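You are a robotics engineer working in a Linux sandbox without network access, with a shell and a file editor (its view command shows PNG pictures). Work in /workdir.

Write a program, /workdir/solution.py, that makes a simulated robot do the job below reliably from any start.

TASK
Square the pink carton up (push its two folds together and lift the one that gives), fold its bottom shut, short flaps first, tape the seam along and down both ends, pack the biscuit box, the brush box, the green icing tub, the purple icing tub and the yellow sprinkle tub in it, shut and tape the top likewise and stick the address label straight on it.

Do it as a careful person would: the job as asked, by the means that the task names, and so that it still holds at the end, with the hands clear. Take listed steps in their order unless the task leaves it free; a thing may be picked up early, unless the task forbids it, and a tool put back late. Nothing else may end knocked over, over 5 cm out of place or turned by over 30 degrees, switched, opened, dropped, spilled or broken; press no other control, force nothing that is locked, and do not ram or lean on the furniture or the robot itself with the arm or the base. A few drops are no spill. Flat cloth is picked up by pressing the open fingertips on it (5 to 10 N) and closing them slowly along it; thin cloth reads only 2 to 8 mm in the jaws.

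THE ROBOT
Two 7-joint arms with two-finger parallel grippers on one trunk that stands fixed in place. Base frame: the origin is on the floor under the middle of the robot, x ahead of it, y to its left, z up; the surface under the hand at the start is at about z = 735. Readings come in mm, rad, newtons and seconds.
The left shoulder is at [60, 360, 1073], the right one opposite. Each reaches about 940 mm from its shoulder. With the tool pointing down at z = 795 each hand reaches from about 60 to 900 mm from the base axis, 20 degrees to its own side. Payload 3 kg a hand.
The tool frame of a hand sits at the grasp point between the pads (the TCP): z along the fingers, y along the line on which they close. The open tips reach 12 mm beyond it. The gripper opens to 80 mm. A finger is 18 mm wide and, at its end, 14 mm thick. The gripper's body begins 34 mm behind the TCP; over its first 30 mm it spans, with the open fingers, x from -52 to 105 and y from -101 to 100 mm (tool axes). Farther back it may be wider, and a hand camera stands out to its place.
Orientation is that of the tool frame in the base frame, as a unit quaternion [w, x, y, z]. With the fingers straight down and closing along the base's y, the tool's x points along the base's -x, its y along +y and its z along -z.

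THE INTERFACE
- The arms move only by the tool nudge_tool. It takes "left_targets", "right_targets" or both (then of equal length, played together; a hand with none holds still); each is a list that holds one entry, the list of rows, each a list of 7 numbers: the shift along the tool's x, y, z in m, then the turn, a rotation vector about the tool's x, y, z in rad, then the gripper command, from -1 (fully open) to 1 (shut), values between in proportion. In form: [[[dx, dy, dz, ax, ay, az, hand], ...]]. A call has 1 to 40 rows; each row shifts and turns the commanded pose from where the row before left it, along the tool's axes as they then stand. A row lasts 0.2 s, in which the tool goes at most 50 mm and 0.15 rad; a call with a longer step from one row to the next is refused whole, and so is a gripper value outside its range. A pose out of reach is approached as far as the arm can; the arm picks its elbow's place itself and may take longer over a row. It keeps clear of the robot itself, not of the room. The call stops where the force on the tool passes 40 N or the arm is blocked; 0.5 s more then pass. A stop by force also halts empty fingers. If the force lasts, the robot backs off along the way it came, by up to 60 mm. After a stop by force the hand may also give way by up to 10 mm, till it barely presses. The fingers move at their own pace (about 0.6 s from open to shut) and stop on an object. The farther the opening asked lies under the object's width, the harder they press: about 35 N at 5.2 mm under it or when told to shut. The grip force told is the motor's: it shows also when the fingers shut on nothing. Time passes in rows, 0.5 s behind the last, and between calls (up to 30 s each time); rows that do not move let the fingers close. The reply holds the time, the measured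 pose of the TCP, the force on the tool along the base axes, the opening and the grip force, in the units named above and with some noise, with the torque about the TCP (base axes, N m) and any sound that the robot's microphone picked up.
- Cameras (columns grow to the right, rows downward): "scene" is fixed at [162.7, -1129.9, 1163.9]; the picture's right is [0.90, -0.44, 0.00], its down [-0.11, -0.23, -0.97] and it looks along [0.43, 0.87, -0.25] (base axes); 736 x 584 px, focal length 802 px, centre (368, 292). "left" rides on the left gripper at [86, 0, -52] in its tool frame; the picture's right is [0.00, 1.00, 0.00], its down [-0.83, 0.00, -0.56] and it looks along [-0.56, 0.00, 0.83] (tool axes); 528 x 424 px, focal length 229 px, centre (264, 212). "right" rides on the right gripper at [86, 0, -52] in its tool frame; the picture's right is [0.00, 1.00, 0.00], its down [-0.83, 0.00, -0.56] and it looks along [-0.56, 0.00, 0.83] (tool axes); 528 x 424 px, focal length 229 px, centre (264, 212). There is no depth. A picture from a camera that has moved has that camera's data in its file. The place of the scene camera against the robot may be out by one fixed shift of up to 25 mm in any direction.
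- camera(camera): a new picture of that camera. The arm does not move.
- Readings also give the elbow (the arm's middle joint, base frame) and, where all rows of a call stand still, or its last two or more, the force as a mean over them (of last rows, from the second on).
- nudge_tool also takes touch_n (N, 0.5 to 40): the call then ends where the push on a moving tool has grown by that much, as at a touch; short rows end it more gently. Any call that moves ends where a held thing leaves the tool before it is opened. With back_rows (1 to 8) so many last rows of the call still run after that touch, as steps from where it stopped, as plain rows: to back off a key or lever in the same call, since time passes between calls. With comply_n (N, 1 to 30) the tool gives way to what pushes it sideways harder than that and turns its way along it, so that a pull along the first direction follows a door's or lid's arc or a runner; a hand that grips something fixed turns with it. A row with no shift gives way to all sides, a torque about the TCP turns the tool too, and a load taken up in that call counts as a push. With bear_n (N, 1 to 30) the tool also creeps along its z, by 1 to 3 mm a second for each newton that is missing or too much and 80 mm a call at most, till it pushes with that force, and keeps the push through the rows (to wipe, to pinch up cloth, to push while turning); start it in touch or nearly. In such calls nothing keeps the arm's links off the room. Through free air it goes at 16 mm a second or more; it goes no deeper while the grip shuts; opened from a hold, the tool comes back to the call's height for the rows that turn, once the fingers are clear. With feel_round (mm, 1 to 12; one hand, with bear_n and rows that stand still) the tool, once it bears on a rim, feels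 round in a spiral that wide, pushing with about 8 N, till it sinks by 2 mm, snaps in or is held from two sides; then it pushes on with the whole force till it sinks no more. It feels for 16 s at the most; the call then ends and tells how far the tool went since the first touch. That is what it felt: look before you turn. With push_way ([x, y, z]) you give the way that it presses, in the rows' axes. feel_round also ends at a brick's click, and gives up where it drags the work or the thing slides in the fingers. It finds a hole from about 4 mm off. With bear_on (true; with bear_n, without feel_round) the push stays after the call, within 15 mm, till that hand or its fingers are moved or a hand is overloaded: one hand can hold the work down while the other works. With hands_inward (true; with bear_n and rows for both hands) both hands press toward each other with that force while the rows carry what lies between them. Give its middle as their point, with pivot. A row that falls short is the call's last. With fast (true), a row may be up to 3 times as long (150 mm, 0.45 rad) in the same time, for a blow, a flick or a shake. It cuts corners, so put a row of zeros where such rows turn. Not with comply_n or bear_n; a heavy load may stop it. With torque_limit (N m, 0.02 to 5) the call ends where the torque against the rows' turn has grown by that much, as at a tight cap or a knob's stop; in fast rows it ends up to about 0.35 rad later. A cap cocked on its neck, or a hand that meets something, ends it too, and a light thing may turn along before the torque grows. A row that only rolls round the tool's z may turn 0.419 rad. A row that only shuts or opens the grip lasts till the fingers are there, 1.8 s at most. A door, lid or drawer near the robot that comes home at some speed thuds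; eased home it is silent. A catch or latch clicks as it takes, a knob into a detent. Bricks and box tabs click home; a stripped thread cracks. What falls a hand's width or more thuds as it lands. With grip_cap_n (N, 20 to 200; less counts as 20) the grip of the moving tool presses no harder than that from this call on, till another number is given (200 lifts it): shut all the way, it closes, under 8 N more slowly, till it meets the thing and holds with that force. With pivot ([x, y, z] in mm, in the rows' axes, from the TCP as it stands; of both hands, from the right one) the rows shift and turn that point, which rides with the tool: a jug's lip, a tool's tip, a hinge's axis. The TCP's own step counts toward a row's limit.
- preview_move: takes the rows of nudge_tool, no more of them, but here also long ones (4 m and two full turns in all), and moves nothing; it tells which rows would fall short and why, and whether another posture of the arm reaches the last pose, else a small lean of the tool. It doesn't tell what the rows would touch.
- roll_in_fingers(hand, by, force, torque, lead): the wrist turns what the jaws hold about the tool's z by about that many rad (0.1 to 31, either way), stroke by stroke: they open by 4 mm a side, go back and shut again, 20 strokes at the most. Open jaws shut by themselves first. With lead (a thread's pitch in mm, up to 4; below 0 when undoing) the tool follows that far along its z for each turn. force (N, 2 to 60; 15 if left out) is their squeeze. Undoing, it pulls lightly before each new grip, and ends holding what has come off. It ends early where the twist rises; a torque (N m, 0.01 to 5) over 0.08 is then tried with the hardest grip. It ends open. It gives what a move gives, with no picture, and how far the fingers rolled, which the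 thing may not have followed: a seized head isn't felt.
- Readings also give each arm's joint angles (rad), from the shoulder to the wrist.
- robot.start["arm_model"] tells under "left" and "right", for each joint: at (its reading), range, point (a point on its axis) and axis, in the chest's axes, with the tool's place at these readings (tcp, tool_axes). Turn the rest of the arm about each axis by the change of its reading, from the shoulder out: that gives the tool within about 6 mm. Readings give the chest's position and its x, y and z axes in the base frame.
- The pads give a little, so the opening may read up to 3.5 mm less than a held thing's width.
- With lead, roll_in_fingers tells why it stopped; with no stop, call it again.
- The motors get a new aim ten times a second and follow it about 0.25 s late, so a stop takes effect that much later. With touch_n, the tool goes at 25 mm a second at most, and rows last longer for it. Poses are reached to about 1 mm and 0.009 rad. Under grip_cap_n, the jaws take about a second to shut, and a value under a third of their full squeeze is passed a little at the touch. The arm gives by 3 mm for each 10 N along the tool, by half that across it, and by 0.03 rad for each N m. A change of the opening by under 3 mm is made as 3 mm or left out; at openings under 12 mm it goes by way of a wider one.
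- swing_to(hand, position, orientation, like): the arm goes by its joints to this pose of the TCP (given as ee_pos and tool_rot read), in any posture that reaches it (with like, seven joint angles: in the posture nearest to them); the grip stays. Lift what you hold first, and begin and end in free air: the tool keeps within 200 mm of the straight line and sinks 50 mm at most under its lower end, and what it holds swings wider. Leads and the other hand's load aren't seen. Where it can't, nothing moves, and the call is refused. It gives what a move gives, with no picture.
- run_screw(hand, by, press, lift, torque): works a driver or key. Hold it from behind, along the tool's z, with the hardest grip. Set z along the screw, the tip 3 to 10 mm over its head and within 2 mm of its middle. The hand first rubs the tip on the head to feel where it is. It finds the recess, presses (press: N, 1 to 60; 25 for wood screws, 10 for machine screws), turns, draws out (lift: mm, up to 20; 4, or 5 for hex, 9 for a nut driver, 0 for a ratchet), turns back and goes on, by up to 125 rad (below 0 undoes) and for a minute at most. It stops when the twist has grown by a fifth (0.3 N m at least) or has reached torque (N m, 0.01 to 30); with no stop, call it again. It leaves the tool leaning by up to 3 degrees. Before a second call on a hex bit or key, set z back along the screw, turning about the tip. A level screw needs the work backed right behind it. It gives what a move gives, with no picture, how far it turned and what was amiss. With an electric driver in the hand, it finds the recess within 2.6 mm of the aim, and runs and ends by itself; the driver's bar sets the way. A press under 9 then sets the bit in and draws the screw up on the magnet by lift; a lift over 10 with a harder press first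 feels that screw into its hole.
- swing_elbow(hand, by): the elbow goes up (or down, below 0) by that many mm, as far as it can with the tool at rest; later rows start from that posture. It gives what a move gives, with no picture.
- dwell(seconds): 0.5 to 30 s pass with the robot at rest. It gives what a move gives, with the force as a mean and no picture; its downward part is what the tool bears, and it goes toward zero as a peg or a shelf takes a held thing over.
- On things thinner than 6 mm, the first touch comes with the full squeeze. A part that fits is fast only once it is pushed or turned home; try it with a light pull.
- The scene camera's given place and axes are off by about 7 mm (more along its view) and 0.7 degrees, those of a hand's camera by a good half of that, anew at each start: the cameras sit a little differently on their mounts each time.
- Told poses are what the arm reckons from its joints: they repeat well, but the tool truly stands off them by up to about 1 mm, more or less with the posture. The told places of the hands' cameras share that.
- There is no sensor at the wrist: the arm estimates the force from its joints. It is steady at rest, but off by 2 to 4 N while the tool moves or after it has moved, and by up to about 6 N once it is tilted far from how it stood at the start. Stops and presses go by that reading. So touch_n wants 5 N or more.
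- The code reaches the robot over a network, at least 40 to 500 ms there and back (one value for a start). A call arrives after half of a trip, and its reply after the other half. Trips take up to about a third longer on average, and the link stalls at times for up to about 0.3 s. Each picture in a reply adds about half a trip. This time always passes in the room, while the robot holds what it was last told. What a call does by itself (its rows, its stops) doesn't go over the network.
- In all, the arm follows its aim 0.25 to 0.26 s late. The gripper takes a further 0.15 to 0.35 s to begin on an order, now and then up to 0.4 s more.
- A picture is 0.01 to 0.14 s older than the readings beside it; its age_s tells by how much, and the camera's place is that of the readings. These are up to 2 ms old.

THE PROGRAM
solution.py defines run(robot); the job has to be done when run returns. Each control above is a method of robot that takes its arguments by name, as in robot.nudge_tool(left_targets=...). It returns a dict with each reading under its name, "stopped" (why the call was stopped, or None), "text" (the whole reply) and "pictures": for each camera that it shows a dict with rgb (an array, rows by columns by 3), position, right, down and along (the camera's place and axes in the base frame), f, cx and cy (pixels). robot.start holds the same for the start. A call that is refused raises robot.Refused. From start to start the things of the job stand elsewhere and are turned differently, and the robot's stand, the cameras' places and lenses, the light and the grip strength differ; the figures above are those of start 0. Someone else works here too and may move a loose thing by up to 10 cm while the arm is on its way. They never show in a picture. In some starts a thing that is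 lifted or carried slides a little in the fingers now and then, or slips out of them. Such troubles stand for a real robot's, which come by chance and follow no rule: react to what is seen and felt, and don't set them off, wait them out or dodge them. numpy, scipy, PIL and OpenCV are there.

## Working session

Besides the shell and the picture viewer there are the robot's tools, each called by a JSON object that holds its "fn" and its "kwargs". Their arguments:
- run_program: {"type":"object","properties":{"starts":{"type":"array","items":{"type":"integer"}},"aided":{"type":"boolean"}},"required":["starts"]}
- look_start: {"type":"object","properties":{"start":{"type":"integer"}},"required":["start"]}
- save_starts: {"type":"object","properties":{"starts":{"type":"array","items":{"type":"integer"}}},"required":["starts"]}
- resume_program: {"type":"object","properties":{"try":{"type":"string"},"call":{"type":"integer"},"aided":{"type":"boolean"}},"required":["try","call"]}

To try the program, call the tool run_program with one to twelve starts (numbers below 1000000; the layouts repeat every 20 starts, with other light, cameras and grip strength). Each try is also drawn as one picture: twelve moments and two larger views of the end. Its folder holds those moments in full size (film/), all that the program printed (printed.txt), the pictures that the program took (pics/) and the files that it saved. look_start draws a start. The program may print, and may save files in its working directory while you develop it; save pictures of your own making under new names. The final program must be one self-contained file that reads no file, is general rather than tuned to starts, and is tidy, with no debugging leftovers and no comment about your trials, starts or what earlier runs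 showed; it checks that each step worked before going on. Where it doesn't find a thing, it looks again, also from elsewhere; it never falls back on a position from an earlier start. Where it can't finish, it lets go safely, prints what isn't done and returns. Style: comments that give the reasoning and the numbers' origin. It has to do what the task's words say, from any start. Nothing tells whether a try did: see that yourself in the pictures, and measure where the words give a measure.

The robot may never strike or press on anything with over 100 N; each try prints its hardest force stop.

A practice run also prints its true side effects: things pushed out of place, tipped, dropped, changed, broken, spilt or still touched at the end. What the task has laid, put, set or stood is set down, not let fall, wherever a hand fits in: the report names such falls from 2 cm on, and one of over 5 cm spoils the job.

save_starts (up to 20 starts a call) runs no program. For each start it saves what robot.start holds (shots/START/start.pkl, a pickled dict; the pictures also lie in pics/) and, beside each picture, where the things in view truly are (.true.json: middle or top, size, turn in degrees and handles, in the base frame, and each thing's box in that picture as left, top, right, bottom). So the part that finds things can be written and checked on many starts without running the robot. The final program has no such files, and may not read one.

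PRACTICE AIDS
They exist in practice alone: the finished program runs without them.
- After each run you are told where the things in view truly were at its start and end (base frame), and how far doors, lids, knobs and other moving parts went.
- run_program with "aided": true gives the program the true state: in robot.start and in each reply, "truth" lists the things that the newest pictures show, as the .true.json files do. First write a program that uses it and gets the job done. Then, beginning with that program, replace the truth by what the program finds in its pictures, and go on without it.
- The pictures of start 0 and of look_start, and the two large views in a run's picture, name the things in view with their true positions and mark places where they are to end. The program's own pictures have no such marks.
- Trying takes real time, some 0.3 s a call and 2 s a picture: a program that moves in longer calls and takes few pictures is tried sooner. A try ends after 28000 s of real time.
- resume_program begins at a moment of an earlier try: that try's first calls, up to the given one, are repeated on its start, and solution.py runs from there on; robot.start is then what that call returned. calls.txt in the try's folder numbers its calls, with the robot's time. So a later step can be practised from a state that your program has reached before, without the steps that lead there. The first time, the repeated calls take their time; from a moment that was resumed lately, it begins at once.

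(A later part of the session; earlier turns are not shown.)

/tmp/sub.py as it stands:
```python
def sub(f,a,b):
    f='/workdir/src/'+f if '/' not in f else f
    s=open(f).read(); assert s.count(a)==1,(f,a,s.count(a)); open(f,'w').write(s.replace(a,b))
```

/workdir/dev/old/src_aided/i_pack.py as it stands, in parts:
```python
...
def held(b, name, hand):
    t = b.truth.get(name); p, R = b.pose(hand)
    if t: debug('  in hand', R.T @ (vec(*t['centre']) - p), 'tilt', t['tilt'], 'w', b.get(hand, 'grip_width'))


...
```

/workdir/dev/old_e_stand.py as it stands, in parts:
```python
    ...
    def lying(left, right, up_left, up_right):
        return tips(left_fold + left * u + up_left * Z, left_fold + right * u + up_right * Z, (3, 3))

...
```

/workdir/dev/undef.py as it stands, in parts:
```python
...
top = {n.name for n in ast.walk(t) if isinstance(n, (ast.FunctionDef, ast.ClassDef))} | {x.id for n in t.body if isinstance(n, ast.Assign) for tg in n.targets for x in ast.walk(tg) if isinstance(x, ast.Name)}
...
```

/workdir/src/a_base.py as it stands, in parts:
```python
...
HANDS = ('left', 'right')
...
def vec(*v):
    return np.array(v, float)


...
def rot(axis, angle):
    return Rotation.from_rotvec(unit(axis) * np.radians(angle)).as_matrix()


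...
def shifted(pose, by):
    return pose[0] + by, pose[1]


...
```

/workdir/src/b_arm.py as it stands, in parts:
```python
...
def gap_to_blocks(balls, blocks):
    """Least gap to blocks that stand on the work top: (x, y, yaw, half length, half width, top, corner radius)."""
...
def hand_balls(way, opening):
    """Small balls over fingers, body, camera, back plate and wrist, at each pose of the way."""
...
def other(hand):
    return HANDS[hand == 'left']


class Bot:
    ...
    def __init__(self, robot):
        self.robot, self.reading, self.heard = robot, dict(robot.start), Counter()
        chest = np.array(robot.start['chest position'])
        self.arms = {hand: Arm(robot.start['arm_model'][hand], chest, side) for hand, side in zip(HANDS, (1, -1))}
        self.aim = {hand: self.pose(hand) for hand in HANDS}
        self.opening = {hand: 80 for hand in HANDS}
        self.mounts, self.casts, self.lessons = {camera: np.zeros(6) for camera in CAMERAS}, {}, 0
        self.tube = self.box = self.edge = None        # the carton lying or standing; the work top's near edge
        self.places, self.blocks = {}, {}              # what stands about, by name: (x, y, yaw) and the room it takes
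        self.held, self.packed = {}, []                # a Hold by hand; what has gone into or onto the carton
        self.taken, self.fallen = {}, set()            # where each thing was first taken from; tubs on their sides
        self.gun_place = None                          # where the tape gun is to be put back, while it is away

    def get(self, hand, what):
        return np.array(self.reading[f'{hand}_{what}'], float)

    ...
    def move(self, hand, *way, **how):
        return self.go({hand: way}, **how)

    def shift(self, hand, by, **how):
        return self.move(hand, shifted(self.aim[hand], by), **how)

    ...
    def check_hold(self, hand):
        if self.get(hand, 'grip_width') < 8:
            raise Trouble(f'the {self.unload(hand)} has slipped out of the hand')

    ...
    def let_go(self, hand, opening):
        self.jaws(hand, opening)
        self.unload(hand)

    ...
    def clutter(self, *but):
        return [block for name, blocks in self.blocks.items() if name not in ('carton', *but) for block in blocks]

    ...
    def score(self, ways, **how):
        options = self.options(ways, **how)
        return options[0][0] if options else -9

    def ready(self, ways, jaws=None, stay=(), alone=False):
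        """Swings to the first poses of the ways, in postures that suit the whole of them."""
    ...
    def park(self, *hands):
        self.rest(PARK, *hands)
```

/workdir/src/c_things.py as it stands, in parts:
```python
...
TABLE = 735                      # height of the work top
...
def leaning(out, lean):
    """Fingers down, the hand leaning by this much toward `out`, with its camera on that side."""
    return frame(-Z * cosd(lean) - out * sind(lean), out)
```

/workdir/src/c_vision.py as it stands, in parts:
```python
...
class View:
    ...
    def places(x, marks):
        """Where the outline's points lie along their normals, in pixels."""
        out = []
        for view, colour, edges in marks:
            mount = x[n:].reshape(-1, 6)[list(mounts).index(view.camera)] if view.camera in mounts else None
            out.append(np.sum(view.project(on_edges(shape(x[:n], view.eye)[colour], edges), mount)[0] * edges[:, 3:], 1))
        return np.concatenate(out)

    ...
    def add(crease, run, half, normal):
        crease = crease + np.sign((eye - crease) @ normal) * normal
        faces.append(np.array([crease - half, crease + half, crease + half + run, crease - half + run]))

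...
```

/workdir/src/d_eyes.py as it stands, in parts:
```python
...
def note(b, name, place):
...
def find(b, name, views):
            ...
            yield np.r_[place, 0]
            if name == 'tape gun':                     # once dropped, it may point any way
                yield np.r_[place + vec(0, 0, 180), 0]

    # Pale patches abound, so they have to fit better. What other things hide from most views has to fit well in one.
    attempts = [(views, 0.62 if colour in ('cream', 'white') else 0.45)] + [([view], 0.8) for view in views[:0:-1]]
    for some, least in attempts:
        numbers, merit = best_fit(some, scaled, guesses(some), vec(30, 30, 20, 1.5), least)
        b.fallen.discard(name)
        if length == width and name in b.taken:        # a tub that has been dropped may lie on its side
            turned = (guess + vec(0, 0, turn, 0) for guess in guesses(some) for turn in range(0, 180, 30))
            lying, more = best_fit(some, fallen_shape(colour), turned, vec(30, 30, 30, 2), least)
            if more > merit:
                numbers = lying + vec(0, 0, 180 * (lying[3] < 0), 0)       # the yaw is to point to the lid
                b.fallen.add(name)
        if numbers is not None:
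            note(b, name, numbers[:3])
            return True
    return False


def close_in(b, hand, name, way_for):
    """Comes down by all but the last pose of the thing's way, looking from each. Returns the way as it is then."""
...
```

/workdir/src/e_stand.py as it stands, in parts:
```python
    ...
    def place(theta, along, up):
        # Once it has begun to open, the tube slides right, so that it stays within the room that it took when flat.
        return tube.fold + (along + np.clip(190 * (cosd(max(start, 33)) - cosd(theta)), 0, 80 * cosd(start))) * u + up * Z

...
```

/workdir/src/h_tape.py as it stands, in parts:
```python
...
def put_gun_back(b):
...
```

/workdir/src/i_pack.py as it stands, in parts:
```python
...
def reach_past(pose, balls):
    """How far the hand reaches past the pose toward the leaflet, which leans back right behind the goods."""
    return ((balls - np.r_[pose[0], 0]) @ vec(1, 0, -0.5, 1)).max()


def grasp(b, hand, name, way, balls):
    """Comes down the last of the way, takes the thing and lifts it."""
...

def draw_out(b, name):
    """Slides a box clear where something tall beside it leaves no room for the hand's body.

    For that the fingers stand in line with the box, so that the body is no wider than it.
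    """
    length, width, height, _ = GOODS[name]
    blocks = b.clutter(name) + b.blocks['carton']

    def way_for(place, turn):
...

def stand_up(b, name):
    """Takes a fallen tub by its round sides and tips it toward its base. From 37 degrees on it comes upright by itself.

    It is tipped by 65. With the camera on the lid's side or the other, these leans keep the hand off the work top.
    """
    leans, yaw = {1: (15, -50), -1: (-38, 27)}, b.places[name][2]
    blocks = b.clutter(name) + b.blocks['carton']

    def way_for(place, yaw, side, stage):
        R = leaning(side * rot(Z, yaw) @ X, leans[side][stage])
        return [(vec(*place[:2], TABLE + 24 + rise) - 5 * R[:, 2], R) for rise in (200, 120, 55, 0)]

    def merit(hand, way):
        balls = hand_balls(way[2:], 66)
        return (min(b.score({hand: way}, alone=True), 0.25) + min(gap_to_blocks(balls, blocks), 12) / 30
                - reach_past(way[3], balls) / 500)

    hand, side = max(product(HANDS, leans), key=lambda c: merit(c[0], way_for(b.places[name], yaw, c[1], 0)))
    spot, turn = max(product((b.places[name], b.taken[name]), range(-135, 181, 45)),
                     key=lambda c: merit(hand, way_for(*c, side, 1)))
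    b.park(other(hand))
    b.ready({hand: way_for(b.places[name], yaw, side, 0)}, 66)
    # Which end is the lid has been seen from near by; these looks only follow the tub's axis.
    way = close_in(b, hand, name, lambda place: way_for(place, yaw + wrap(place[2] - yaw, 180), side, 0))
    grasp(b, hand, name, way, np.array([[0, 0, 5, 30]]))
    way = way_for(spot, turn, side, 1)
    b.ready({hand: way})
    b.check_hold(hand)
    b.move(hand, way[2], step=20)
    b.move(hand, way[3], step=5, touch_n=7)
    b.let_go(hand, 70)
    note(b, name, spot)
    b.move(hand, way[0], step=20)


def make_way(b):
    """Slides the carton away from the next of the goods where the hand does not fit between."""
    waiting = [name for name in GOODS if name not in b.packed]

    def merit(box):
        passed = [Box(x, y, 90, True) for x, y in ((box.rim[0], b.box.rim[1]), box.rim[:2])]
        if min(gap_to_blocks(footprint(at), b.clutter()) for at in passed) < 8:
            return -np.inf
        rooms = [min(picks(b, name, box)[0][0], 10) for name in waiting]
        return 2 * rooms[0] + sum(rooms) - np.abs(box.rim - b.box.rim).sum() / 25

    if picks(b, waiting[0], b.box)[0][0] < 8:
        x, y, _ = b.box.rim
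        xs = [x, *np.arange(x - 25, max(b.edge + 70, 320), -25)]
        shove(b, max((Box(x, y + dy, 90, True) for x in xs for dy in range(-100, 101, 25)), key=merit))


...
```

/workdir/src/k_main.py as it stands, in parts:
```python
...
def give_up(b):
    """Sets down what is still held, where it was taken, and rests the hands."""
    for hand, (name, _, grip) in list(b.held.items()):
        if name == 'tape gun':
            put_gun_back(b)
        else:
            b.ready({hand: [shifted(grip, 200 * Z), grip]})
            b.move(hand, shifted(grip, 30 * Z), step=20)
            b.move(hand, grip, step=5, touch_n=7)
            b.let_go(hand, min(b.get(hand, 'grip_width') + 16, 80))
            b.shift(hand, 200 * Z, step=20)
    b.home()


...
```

{"fn": "run_program", "kwargs": {"starts": [0,5,9,14], "aided": true}}

```text
start 0: the program ran to its end; ended at 321 s after 161 calls; force stops 0; side effects: none; picture: runs/089_start0/film.png
truly, at the start (base frame, mm): pink carton middle [586.0, -56.0, 737.0], turned -108.0 degrees; biscuit box middle [786.0, 44.0, 752.0], turned -62.0 degrees; pink carton inside top [544.0, -42.0, 813.0], turned -108.0 degrees; brush box middle [792.0, -124.0, 745.0], turned -71.0 degrees; green icing tub middle [752.0, -253.0, 753.0], turned -94.0 degrees; purple icing tub middle [564.0, 355.0, 753.0], turned -59.0 degrees; yellow sprinkle tub middle [658.0, 207.0, 753.0], turned 125.0 degrees; address label middle [811.0, 202.0, 810.0], turned -84.0 degrees; pink carton back wall middle [540.0, -199.0, 746.0], turned to 178.0 degrees (shut 90.0, open 0.0); pink carton right wall middle [531.0, -228.0, 739.0], turned to 2.0 degrees (shut 90.0, open 0.0); pink carton back bottom flap middle [456.0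, -171.0, 746.0], turned to 0.0 degrees (shut 90.0, open 0.0); pink carton right bottom flap middle [450.0, -201.0, 739.0], turned to -0.0 degrees (shut 90.0, open 0.0); pink carton back top flap middle [625.0, -226.0, 746.0], turned to 0.0 degrees (shut 90.0, open 0.0); pink carton right top flap middle [612.0, -253.0, 739.0], turned to -0.0 degrees (shut 90.0, open 0.0); red tape gun middle [636.0, -384.0, 764.0], turned 3.0 degrees; pink carton front bottom flap middle [502.0, -29.0, 737.0], turned to 0.0 degrees (shut 90.0, open 0.0)
truly, at the end (base frame, mm): biscuit box middle [786.0, 44.0, 752.0], turned -62.0 degrees; pink carton inside top [544.0, -42.0, 813.0], turned -108.0 degrees; brush box middle [792.0, -124.0, 745.0], turned -71.0 degrees; green icing tub middle [753.0, -255.0, 753.0], turned -124.0 degrees; purple icing tub middle [515.0, 298.0, 753.0], turned -101.0 degrees; yellow sprinkle tub middle [658.0, 207.0, 753.0], turned 125.0 degrees; address label middle [811.0, 202.0, 810.0], turned -84.0 degrees; pink carton right wall middle [531.0, -228.0, 739.0], turned to 2.0 degrees (shut 90.0, open 0.0); pink carton back wall middle [540.0, -199.0, 746.0], turned to 178.0 degrees (shut 90.0, open 0.0); pink carton right bottom flap middle [450.0, -201.0, 739.0], turned to -0.0 degrees (shut 90.0, open 0.0); pink carton back bottom flap middle [456.0, -171.0, 746.0], turned to 0.0 degrees (shut 90.0, open 0.0); pink carton right top flap middle [612.0, -253.0, 739.0], turned to -0.0 degrees (shut 90.0, open 0.0); red tape gun middle [636.0, -384.0, 764.0], turned 3.0 degrees; pink carton back top flap middle [625.0, -226.0, 746.0], turned to 0.0 degrees (shut 90.0, open 0.0)
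truly, parts that move: pink carton back wall turns from 90 (shut) to 0 (open) degrees: 178 at the start, 178 to 178 on the way, 178 at the end; pink carton right wall turns from 90 (shut) to 0 (open) degrees: 2 at the start, 2 to 2 on the way, 2 at the end; pink carton back bottom flap turns from 90 (shut) to 0 (open) degrees: 0 at the start, 0 to 0 on the way, 0 at the end; pink carton right bottom flap turns from 90 (shut) to 0 (open) degrees: -0 at the start, -0 to -0 on the way, -0 at the end; pink carton back top flap turns from 90 (shut) to 0 (open) degrees: 0 at the start, 0 to 0 on the way, 0 at the end; pink carton right top flap turns from 90 (shut) to 0 (open) degrees: -0 at the start, -0 to -0 on the way, -0 at the end; pink carton front bottom flap turns from 90 (shut) to 0 (open) degrees: 0 at the start, 0 to 0 on the way, 0 at the end; pink carton left bottom flap turns from 90 (shut) to 0 (open) degrees: 0 at the start, 0 to 0 on the way, 0 at the end
laid green icing tub [ 723.8 -286.2] lid yaw 90 [#32 t=64]
survey [ 714.2 -281.9  269.4] {'green icing tub'} 88 [#37 t=69]
close [ 712.8 -282.2  450.8] True true [712.0, -282.0, 758.0] 88 [#46 t=89]
While green icing tub: stood up. [#63 t=129]
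close [ 753.1 -255.2  172.9] False true [753.0, -255.0, 753.0] 0 [#77 t=154]
laid purple icing tub [577.5 362.4] lid yaw 143 [#97 t=197]
survey [577.7 365.9 243.7] {'purple icing tub'} 88 [#102 t=202]
While purple icing tub: stopped in row 1 (left hand): the arm was blocked (forearm on something outside); the commanded pose is now the measured one. [#108 t=220]
While purple icing tub: stopped (left hand): the arm was blocked; the commanded pose is now the measured one. [#109 t=223]
close [577.9 362.5 503.5] True true [578.0, 364.0, 759.0] 88 [#122 t=247]
While purple icing tub: stood up. [#143 t=288]
While purple icing tub: the purple icing tub has been moved. [#157 t=311]
Not done: purple icing tub, yellow sprinkle tub. [#158 t=315]

start 5: the program ran to its end; ended at 147 s after 84 calls; force stops 0; side effects: none; picture: runs/089_start5/film.png
truly, at the start (base frame, mm): pink carton middle [582.0, 13.0, 737.0], turned -93.0 degrees; biscuit box middle [791.0, 118.0, 752.0], turned 52.0 degrees; pink carton inside top [538.0, 15.0, 813.0], turned -93.0 degrees; brush box middle [781.0, -79.0, 745.0], turned -85.0 degrees; green icing tub middle [745.0, -205.0, 753.0], turned -90.0 degrees; purple icing tub middle [542.0, 406.0, 753.0], turned -15.0 degrees; yellow sprinkle tub middle [443.0, 236.0, 753.0], turned -104.0 degrees; address label middle [642.0, 274.0, 810.0], turned -82.0 degrees; label feeder middle [668.0, 278.0, 772.0], turned -82.0 degrees; pink carton back wall middle [575.0, -137.0, 746.0], turned to 178.0 degrees (shut 90.0, open 0.0); pink carton right wall middle [574.0, -167.0, 739.0], turned to 2.0 degrees (shut 90.0, open 0.0); pink carton back top flap middle [664.0, -141.0, 746.0], turned to 0.0 degrees (shut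 90.0, open 0.0); red tape gun middle [594.0, -317.0, 764.0], turned 4.0 degrees; pink carton back bottom flap middle [486.0, -132.0, 746.0], turned to 0.0 degrees (shut 90.0, open 0.0); pink carton right bottom flap middle [489.0, -163.0, 739.0], turned to -0.0 degrees (shut 90.0, open 0.0); pink carton left wall middle [584.0, 43.0, 743.0], turned to 2.0 degrees (shut 90.0, open 0.0)
truly, at the end (base frame, mm): pink carton middle [583.0, 13.0, 740.0], turned -93.0 degrees; biscuit box middle [791.0, 118.0, 752.0], turned 52.0 degrees; pink carton inside top [538.0, 13.0, 817.0], turned -93.0 degrees; brush box middle [781.0, -79.0, 745.0], turned -85.0 degrees; green icing tub middle [697.0, -174.0, 768.0], turned 36.0 degrees; purple icing tub middle [542.0, 406.0, 753.0], turned -15.0 degrees; yellow sprinkle tub middle [443.0, 236.0, 753.0], turned -104.0 degrees; address label middle [642.0, 274.0, 810.0], turned -82.0 degrees; red tape gun middle [594.0, -317.0, 764.0], turned 4.0 degrees; label feeder middle [668.0, 278.0, 772.0], turned -82.0 degrees; pink carton right bottom flap middle [489.0, -162.0, 737.0], turned to 0.0 degrees (shut 90.0, open 0.0); pink carton back bottom flap middle [486.0, -132.0, 744.0], turned to 0.0 degrees (shut 90.0, open 0.0); pink carton right wall middle [573.0, -167.0, 737.0], turned to 2.0 degrees (shut 90.0, open 0.0); pink carton back wall middle [575.0, -137.0, 744.0], turned to 178.0 degrees (shut 90.0, open 0.0)
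truly, parts that move: pink carton back wall turns from 90 (shut) to 0 (open) degrees: 178 at the start, 178 to 178 on the way, 178 at the end; pink carton right wall turns from 90 (shut) to 0 (open) degrees: 2 at the start, 2 to 2 on the way, 2 at the end; pink carton back top flap turns from 90 (shut) to 0 (open) degrees: 0 at the start, 0 to 0.4 on the way, 0.4 at the end; pink carton back bottom flap turns from 90 (shut) to 0 (open) degrees: 0 at the start, 0 to 0 on the way, 0 at the end; pink carton right bottom flap turns from 90 (shut) to 0 (open) degrees: -0 at the start, -0 to -0 on the way, 0 at the end; pink carton left wall turns from 90 (shut) to 0 (open) degrees: 2 at the start, 2 to 2 on the way, 2 at the end; pink carton front top flap turns from 90 (shut) to 0 (open) degrees: 0 at the start, 0 to 0 on the way, -0 at the end; pink carton left bottom flap turns from 90 (shut) to 0 (open) degrees: 0 at the start, 0 to 0 on the way, 0 at the end
laid green icing tub [ 695.3 -171.4] lid yaw 115 [#31 t=55]
survey [ 696.9 -176.2  297.8] {'green icing tub'} 84 [#36 t=60]
While green icing tub: a pose was out of reach. [#42 t=74]
While green icing tub: a pose was out of reach. [#53 t=94]
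close [ 700.3 -179.3 1385.6] True true [697.0, -174.0, 768.0] 84 [#67 t=112]
While green icing tub: a pose was out of reach. [#68 t=118]
While green icing tub: a pose was out of reach. [#81 t=141]
Not done: green icing tub, purple icing tub, yellow sprinkle tub. [#81 t=141]

start 9: the program ran to its end; ended at 404 s after 225 calls; force stops 0; side effects: none; picture: runs/089_start9/film.png
truly, at the start (base frame, mm): pink carton middle [492.0, -9.0, 737.0], turned -101.0 degrees; biscuit box middle [481.0, 167.0, 752.0], turned 172.0 degrees; pink carton inside top [448.0, -1.0, 813.0], turned -101.0 degrees; brush box middle [648.0, -118.0, 745.0], turned -92.0 degrees; green icing tub middle [659.0, -236.0, 753.0], turned -72.0 degrees; purple icing tub middle [345.0, 348.0, 753.0], turned 124.0 degrees; yellow sprinkle tub middle [465.0, 302.0, 753.0], turned -63.0 degrees; address label middle [590.0, 284.0, 810.0], turned -53.0 degrees; pink carton back top flap middle [550.0, -174.0, 746.0], turned to 0.0 degrees (shut 90.0, open 0.0); carton leaflet middle [839.0, -273.0, 868.0], turned -100.0 degrees; label feeder middle [611.0, 299.0, 772.0], turned -53.0 degrees; pink carton right top flap middle [541.0, -202.0, 739.0], turned to -0.0 degrees (shut 90.0, open 0.0); pink carton front top flap middle [579.0, -26.0, 737.0], turned to 0.0 degrees (shut 90.0, open 0.0); pink carton left top flap middle [581.0, 4.0, 743.0], turned to 0.0 degrees (shut 90.0, open 0.0); pink carton back wall middle [463.0, -157.0, 746.0], turned to 178.0 degrees (shut 90.0, open 0.0); pink carton right wall middle [457.0, -186.0, 739.0], turned to 2.0 degrees (shut 90.0, open 0.0)
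truly, at the end (base frame, mm): pink carton middle [492.0, -9.0, 737.0], turned -101.0 degrees; biscuit box middle [481.0, 167.0, 752.0], turned 172.0 degrees; pink carton inside top [448.0, -1.0, 813.0], turned -101.0 degrees; brush box middle [648.0, -118.0, 745.0], turned -92.0 degrees; green icing tub middle [657.0, -234.0, 753.0], turned -66.0 degrees; purple icing tub middle [345.0, 348.0, 753.0], turned 124.0 degrees; yellow sprinkle tub middle [441.0, 265.0, 753.0], turned 13.0 degrees; address label middle [590.0, 284.0, 810.0], turned -53.0 degrees; label feeder middle [611.0, 299.0, 772.0], turned -53.0 degrees; pink carton left bottom flap middle [414.0, 36.0, 743.0], turned to 0.0 degrees (shut 90.0, open 0.0); pink carton left wall middle [497.0, 20.0, 743.0], turned to 2.0 degrees (shut 90.0, open 0.0); pink carton front bottom flap middle [404.0, 7.0, 737.0], turned to 0.0 degrees (shut 90.0, open 0.0); pink carton left top flap middle [581.0, 4.0, 743.0], turned to 0.0 degrees (shut 90.0, open 0.0); pink carton front top flap middle [579.0, -26.0, 737.0], turned to 0.0 degrees (shut 90.0, open 0.0); red tape gun middle [489.0, -399.0, 764.0], turned 10.0 degrees
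truly, parts that move: pink carton back top flap turns from 90 (shut) to 0 (open) degrees: 0 at the start, 0 to 0 on the way, 0 at the end; pink carton right top flap turns from 90 (shut) to 0 (open) degrees: -0 at the start, -0 to -0 on the way, -0 at the end; pink carton front top flap turns from 90 (shut) to 0 (open) degrees: 0 at the start, 0 to 0 on the way, 0 at the end; pink carton left top flap turns from 90 (shut) to 0 (open) degrees: 0 at the start, 0 to 0 on the way, 0 at the end; pink carton back wall turns from 90 (shut) to 0 (open) degrees: 178 at the start, 178 to 178 on the way, 178 at the end; pink carton right wall turns from 90 (shut) to 0 (open) degrees: 2 at the start, 2 to 2 on the way, 2 at the end; pink carton left wall turns from 90 (shut) to 0 (open) degrees: 2 at the start, 2 to 2 on the way, 2 at the end; pink carton right bottom flap turns from 90 (shut) to 0 (open) degrees: -0 at the start, -0 to -0 on the way, -0 at the end
While green icing tub: the green icing tub has slipped out of the hand. [#25 t=48]
close [ 657.8 -234.6  153.5] False true [657.0, -234.0, 753.0] 0 [#40 t=76]
While purple icing tub: the arms find no way to their places. [#116 t=237]
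close [346.3 348.   -0. ] False true [345.0, 348.0, 753.0] 0 [#128 t=260]
laid yellow sprinkle tub [441.5 255.6] lid yaw 156 [#147 t=305]
survey [443.5 267.7 -14. ] {'yellow sprinkle tub'} 88 [#152 t=310]
close [443.5 265.7 155. ] True true [443.0, 266.0, 759.0] 88 [#161 t=334]
While yellow sprinkle tub: stood up. [#179 t=377]
close [442.3 266.  157.4] False true [441.0, 265.0, 753.0] 0 [#192 t=400]
The carton is packed, taped and labelled. [#193 t=403]

start 14: the program ran to its end; ended at 364 s after 254 calls; force stops 0; side effects: green icing tub was let fall 3 cm into its place; picture: runs/089_start14/film.png
truly, at the start (base frame, mm): pink carton middle [415.0, 15.0, 737.0], turned -90.0 degrees; biscuit box middle [661.0, 51.0, 752.0], turned 150.0 degrees; pink carton inside top [370.0, 15.0, 813.0], turned -90.0 degrees; brush box middle [590.0, -120.0, 745.0], turned -90.0 degrees; green icing tub middle [623.0, -237.0, 753.0], turned -70.0 degrees; purple icing tub middle [318.0, 321.0, 753.0], turned -89.0 degrees; yellow sprinkle tub middle [319.0, 161.0, 753.0], turned 170.0 degrees; address label middle [530.0, 245.0, 810.0], turned -90.0 degrees; carton leaflet middle [769.0, -245.0, 868.0], turned -90.0 degrees; label feeder middle [556.0, 245.0, 772.0], turned -90.0 degrees; pink carton back top flap middle [504.0, -135.0, 746.0], turned to 0.0 degrees (shut 90.0, open 0.0); pink carton right top flap middle [500.0, -165.0, 739.0], turned to -0.0 degrees (shut 90.0, open 0.0); pink carton left top flap middle [500.0, 45.0, 743.0], turned to 0.0 degrees (shut 90.0, open 0.0); pink carton left wall middle [415.0, 45.0, 743.0], turned to 2.0 degrees (shut 90.0, open 0.0); pink carton front top flap middle [504.0, 15.0, 737.0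], turned to 0.0 degrees (shut 90.0, open 0.0); red tape gun middle [454.0, -386.0, 764.0], turned 10.0 degrees
truly, at the end (base frame, mm): pink carton middle [415.0, 15.0, 737.0], turned -90.0 degrees; biscuit box middle [661.0, 51.0, 752.0], turned 150.0 degrees; pink carton inside top [370.0, 15.0, 813.0], turned -90.0 degrees; brush box middle [590.0, -120.0, 745.0], turned -90.0 degrees; green icing tub middle [649.0, -309.0, 753.0], turned -87.0 degrees; purple icing tub middle [318.0, 321.0, 753.0], turned -89.0 degrees; yellow sprinkle tub middle [308.0, 191.0, 759.0], turned 114.0 degrees; address label middle [530.0, 245.0, 810.0], turned -90.0 degrees; label feeder middle [556.0, 245.0, 772.0], turned -90.0 degrees; red tape gun middle [454.0, -386.0, 764.0], turned 10.0 degrees; pink carton right top flap middle [500.0, -165.0, 739.0], turned to -0.0 degrees (shut 90.0, open 0.0); pink carton right wall middle [415.0, -165.0, 739.0], turned to 2.0 degrees (shut 90.0, open 0.0); pink carton back top flap middle [504.0, -135.0, 746.0], turned to 0.0 degrees (shut 90.0, open 0.0); pink carton back wall middle [415.0, -135.0, 746.0], turned to 178.0 degrees (shut 90.0, open 0.0); carton leaflet middle [772.0, -244.0, 868.0], turned -90.0 degrees; pink carton right bottom flap middle [330.0, -165.0, 739.0], turned to -0.0 degrees (shut 90.0, open 0.0)
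truly, parts that move: pink carton back top flap turns from 90 (shut) to 0 (open) degrees: 0 at the start, 0 to 0 on the way, 0 at the end; pink carton right top flap turns from 90 (shut) to 0 (open) degrees: -0 at the start, -0 to -0 on the way, -0 at the end; pink carton left top flap turns from 90 (shut) to 0 (open) degrees: 0 at the start, 0 to 0 on the way, 0 at the end; pink carton left wall turns from 90 (shut) to 0 (open) degrees: 2 at the start, 2 to 2 on the way, 2 at the end; pink carton front top flap turns from 90 (shut) to 0 (open) degrees: 0 at the start, 0 to 0 on the way, 0 at the end; pink carton back wall turns from 90 (shut) to 0 (open) degrees: 178 at the start, 178 to 178 on the way, 178 at the end; pink carton right wall turns from 90 (shut) to 0 (open) degrees: 2 at the start, 2 to 2 on the way, 2 at the end; pink carton right bottom flap turns from 90 (shut) to 0 (open) degrees: -0 at the start, -0 to -0 on the way, -0 at the end
laid green icing tub [ 630.3 -260.9] lid yaw -54 [#31 t=53]
survey [ 649.5 -311.    -0.4] set() 180 [#36 t=58]
close [ 647.6 -311.3    4.6] False true [649.0, -309.0, 753.0] 180 [#45 t=71]
While purple icing tub: the arms find no way to their places. [#120 t=194]
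close [319.5 321.    0.7] False true [318.0, 321.0, 753.0] 0 [#134 t=210]
laid yellow sprinkle tub [311.3 193.3] lid yaw -156 [#151 t=240]
survey [306.1 181.5 205.8] {'yellow sprinkle tub'} 88 [#156 t=244]
While yellow sprinkle tub: a pose was out of reach. [#162 t=259]
While yellow sprinkle tub: a pose was out of reach. [#178 t=288]
While yellow sprinkle tub: a pose was out of reach. [#194 t=316]
While yellow sprinkle tub: a pose was out of reach. [#212 t=348]
Not done: yellow sprinkle tub. [#214 t=350]
```

```bash
cd /workdir; grep -n -A14 "===== purple" runs/089_start9/log.txt | cut -c1-220 | head -40; grep -n -B8 "forearm on" runs/089_start0/log.txt | cut -c1-160 | head -14
```

```text
56:===== purple icing tub 41 79.6 cpu 11
57-   >> swing_to refused: it found no way there; nothing moved
58-#42 82s travel<ready R[640 -67 999] F[-2  0 -1] w66.1
59-#43 84s travel<ready R[579  94 984] F[-2  0  1] w66.1
60-#44 85s travel<ready R[478 237 971] F[-2 -1  1] w66.1
61-   >> swing_to refused: it found no way there; nothing moved
62-#45 89s travel<ready R[ 480 -300 1140] F[0 0 0] w66.1
63-   >> swing_to refused: it found no way there; nothing moved
64-#46 91s travel<ready R[ 527 -202 1122] F[-2  0  0] w66.1
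65-#47 92s travel<ready R[ 546  -70 1096] F[-2  2  2] w66.1
66-#48 94s travel<ready R[ 524   80 1059] F[-2  1  1] w66.1
67-#49 96s travel<ready R[ 452  227 1012] F[-2  0  1] w66.1
68-   >> swing_to refused: it found no way there; nothing moved
69-#50 99s travel<ready R[ 480 -300 1140] F[1 0 0] w66.1
70-   >> swing_to refused: it found no way there; nothing moved
133-PRINT survey [577.7 365.9 243.7] {'purple icing tub'} 88
134-#103 211s travel<ready R[ 580 -420 1200] F[-1 -2  1] w66.4
135-#104 212s ready<trial L[ 480  300 1140] F[0 1 0] w65.7
136-#105 216s travel<ready L[ 578  366 1012] F[2 1 0] w65.7
137-#106 217s close_in<trial L[ 578  366 1012] F[1 1 0] w65.7
138-   #107 find purple icing tub [580. 363. 505.] 0.50/19 0.45/17 0.47/17 0.50/18 0.94/34 err [ 1.8 -1.4 -0. ] 
139-#108 220s close_in<trial L[ 578  366 1011] F[2 0 0] w65.7
140-   >> the left forearm leant on something, up to 27 N
141:   >> stopped in row 1 (left hand): the arm was blocked (forearm on something outside); the commanded pose is now the measured one
142:PRINT While purple icing tub: stopped in row 1 (left hand): the arm was blocked (forearm on something outside); the commanded pose is now the measured one.
```

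```bash
cd /workdir; cat > /tmp/ed.py <<'E'
exec(open('/tmp/sub.py').read())
sub('b_arm.py', "self.taken, self.fallen = {}, set()            # where each thing was first taken from; tubs on their sides",
 "self.taken, self.fallen = {}, {}               # where things were first taken; which way fallen tubs' lids point")
sub('d_eyes.py', "        b.fallen.discard(name)\n", "        b.fallen.pop(name, None)\n")
sub('d_eyes.py', """                numbers = lying + vec(0, 0, 180 * (lying[3] < 0), 0)       # the yaw is to point to the lid
                b.fallen.add(name)
""", """                numbers, b.fallen[name] = vec(*lying[:2], 0), lying[2] + 180 * (lying[3] < 0)
""")
s=open('src/i_pack.py').read()
a=s.index('def stand_up'); z=s.index('def make_way')
s=s[:a]+'''def stand_up(b, name):
    """Takes a fallen tub by its round sides and tips it toward its base. From 37 degrees on it comes upright by itself.

    It is tipped by 65. With the camera on the lid's side or on the other, these leans keep the hand off the work top.
    """
    leans, yaw = {1: (15, -50), -1: (-38, 27)}, b.fallen[name]
    blocks = b.clutter(name) + b.blocks['carton']

    def way_for(place, yaw, side, stage):
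        R = leaning(side * rot(Z, yaw) @ X, leans[side][stage])
        return [(vec(*place[:2], TABLE + 24 + rise) - 5 * R[:, 2], R) for rise in (200, 120, 55, 0)]

    def merit(hand, way):
        balls, crossing = hand_balls(way[2:], 66), max(-b.arms[hand].side * way[0][0][1], 0)
        return (min(b.score({hand: way}, alone=True), 0.25) + min(gap_to_blocks(balls, blocks), 12) / 30
                - reach_past(way[3], balls) / 500 - crossing / 1500)

    hand, side = max(product(HANDS, leans), key=lambda c: merit(c[0], way_for(b.places[name], yaw, c[1], 0)))
    spots = product((b.places[name], b.taken[name]), range(-135, 181, 45))
    spot, turn = max(spots, key=lambda c: merit(hand, way_for(*c, side, 1)))
    b.park(other(hand))
    b.ready({hand: way_for(b.places[name], yaw, side, 0)}, 66)
    grasp(b, hand, name, close_in(b, hand, name, lambda place: way_for(place, yaw, side, 0)), np.array([[0, 0, 5, 30]]))
    way = way_for(spot, turn, side, 1)
    try:
        b.ready({hand: way})
    except Trouble:
        set_back(b, hand)
        raise
    b.check_hold(hand)
    b.move(hand, way[2], step=20)
    b.move(hand, way[3], step=5, touch_n=7)
    b.let_go(hand, 70)
    note(b, name, spot)
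    b.move(hand, way[0], step=20)


'''+s[z:]
s=s.replace('''def draw_out(b, name):''','''def set_back(b, hand):
    """Sets down what the hand holds, where and as it was taken."""
    if hand in b.held:
        grip = b.held[hand].grip
        b.ready({hand: [shifted(grip, 200 * Z), grip]})
        b.move(hand, shifted(grip, 30 * Z), step=20)
        b.move(hand, grip, step=5, touch_n=7)
        b.let_go(hand, min(b.get(hand, 'grip_width') + 16, 80))
        b.shift(hand, 200 * Z, step=20)


def draw_out(b, name):''')
open('src/i_pack.py','w').write(s)
sub('k_main.py', '''    """Sets down what is still held, where it was taken, and rests the hands."""
    for hand, (name, _, grip) in list(b.held.items()):
        if name == 'tape gun':
            put_gun_back(b)
        else:
            b.ready({hand: [shifted(grip, 200 * Z), grip]})
            b.move(hand, shifted(grip, 30 * Z), step=20)
            b.move(hand, grip, step=5, touch_n=7)
            b.let_go(hand, min(b.get(hand, 'grip_width') + 16, 80))
            b.shift(hand, 200 * Z, step=20)
''', '''    """Sets down what is still held and rests the hands."""
    for hand, hold in list(b.held.items()):
        if hold.name == 'tape gun':
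            put_gun_back(b)
        else:
            set_back(b, hand)
''')
sub('/workdir/dev/e36.py', "- reach_past(way[3], balls) / 500", "- reach_past(way[3], balls) / 500 - max(-b.arms[hand].side * way[0][0][1], 0) / 1500")
E
python3 /tmp/ed.py; dev/b.sh e36; python3 dev/undef.py | head -2
```

```text
undefined set()
unused {'__init__', '_'}
```

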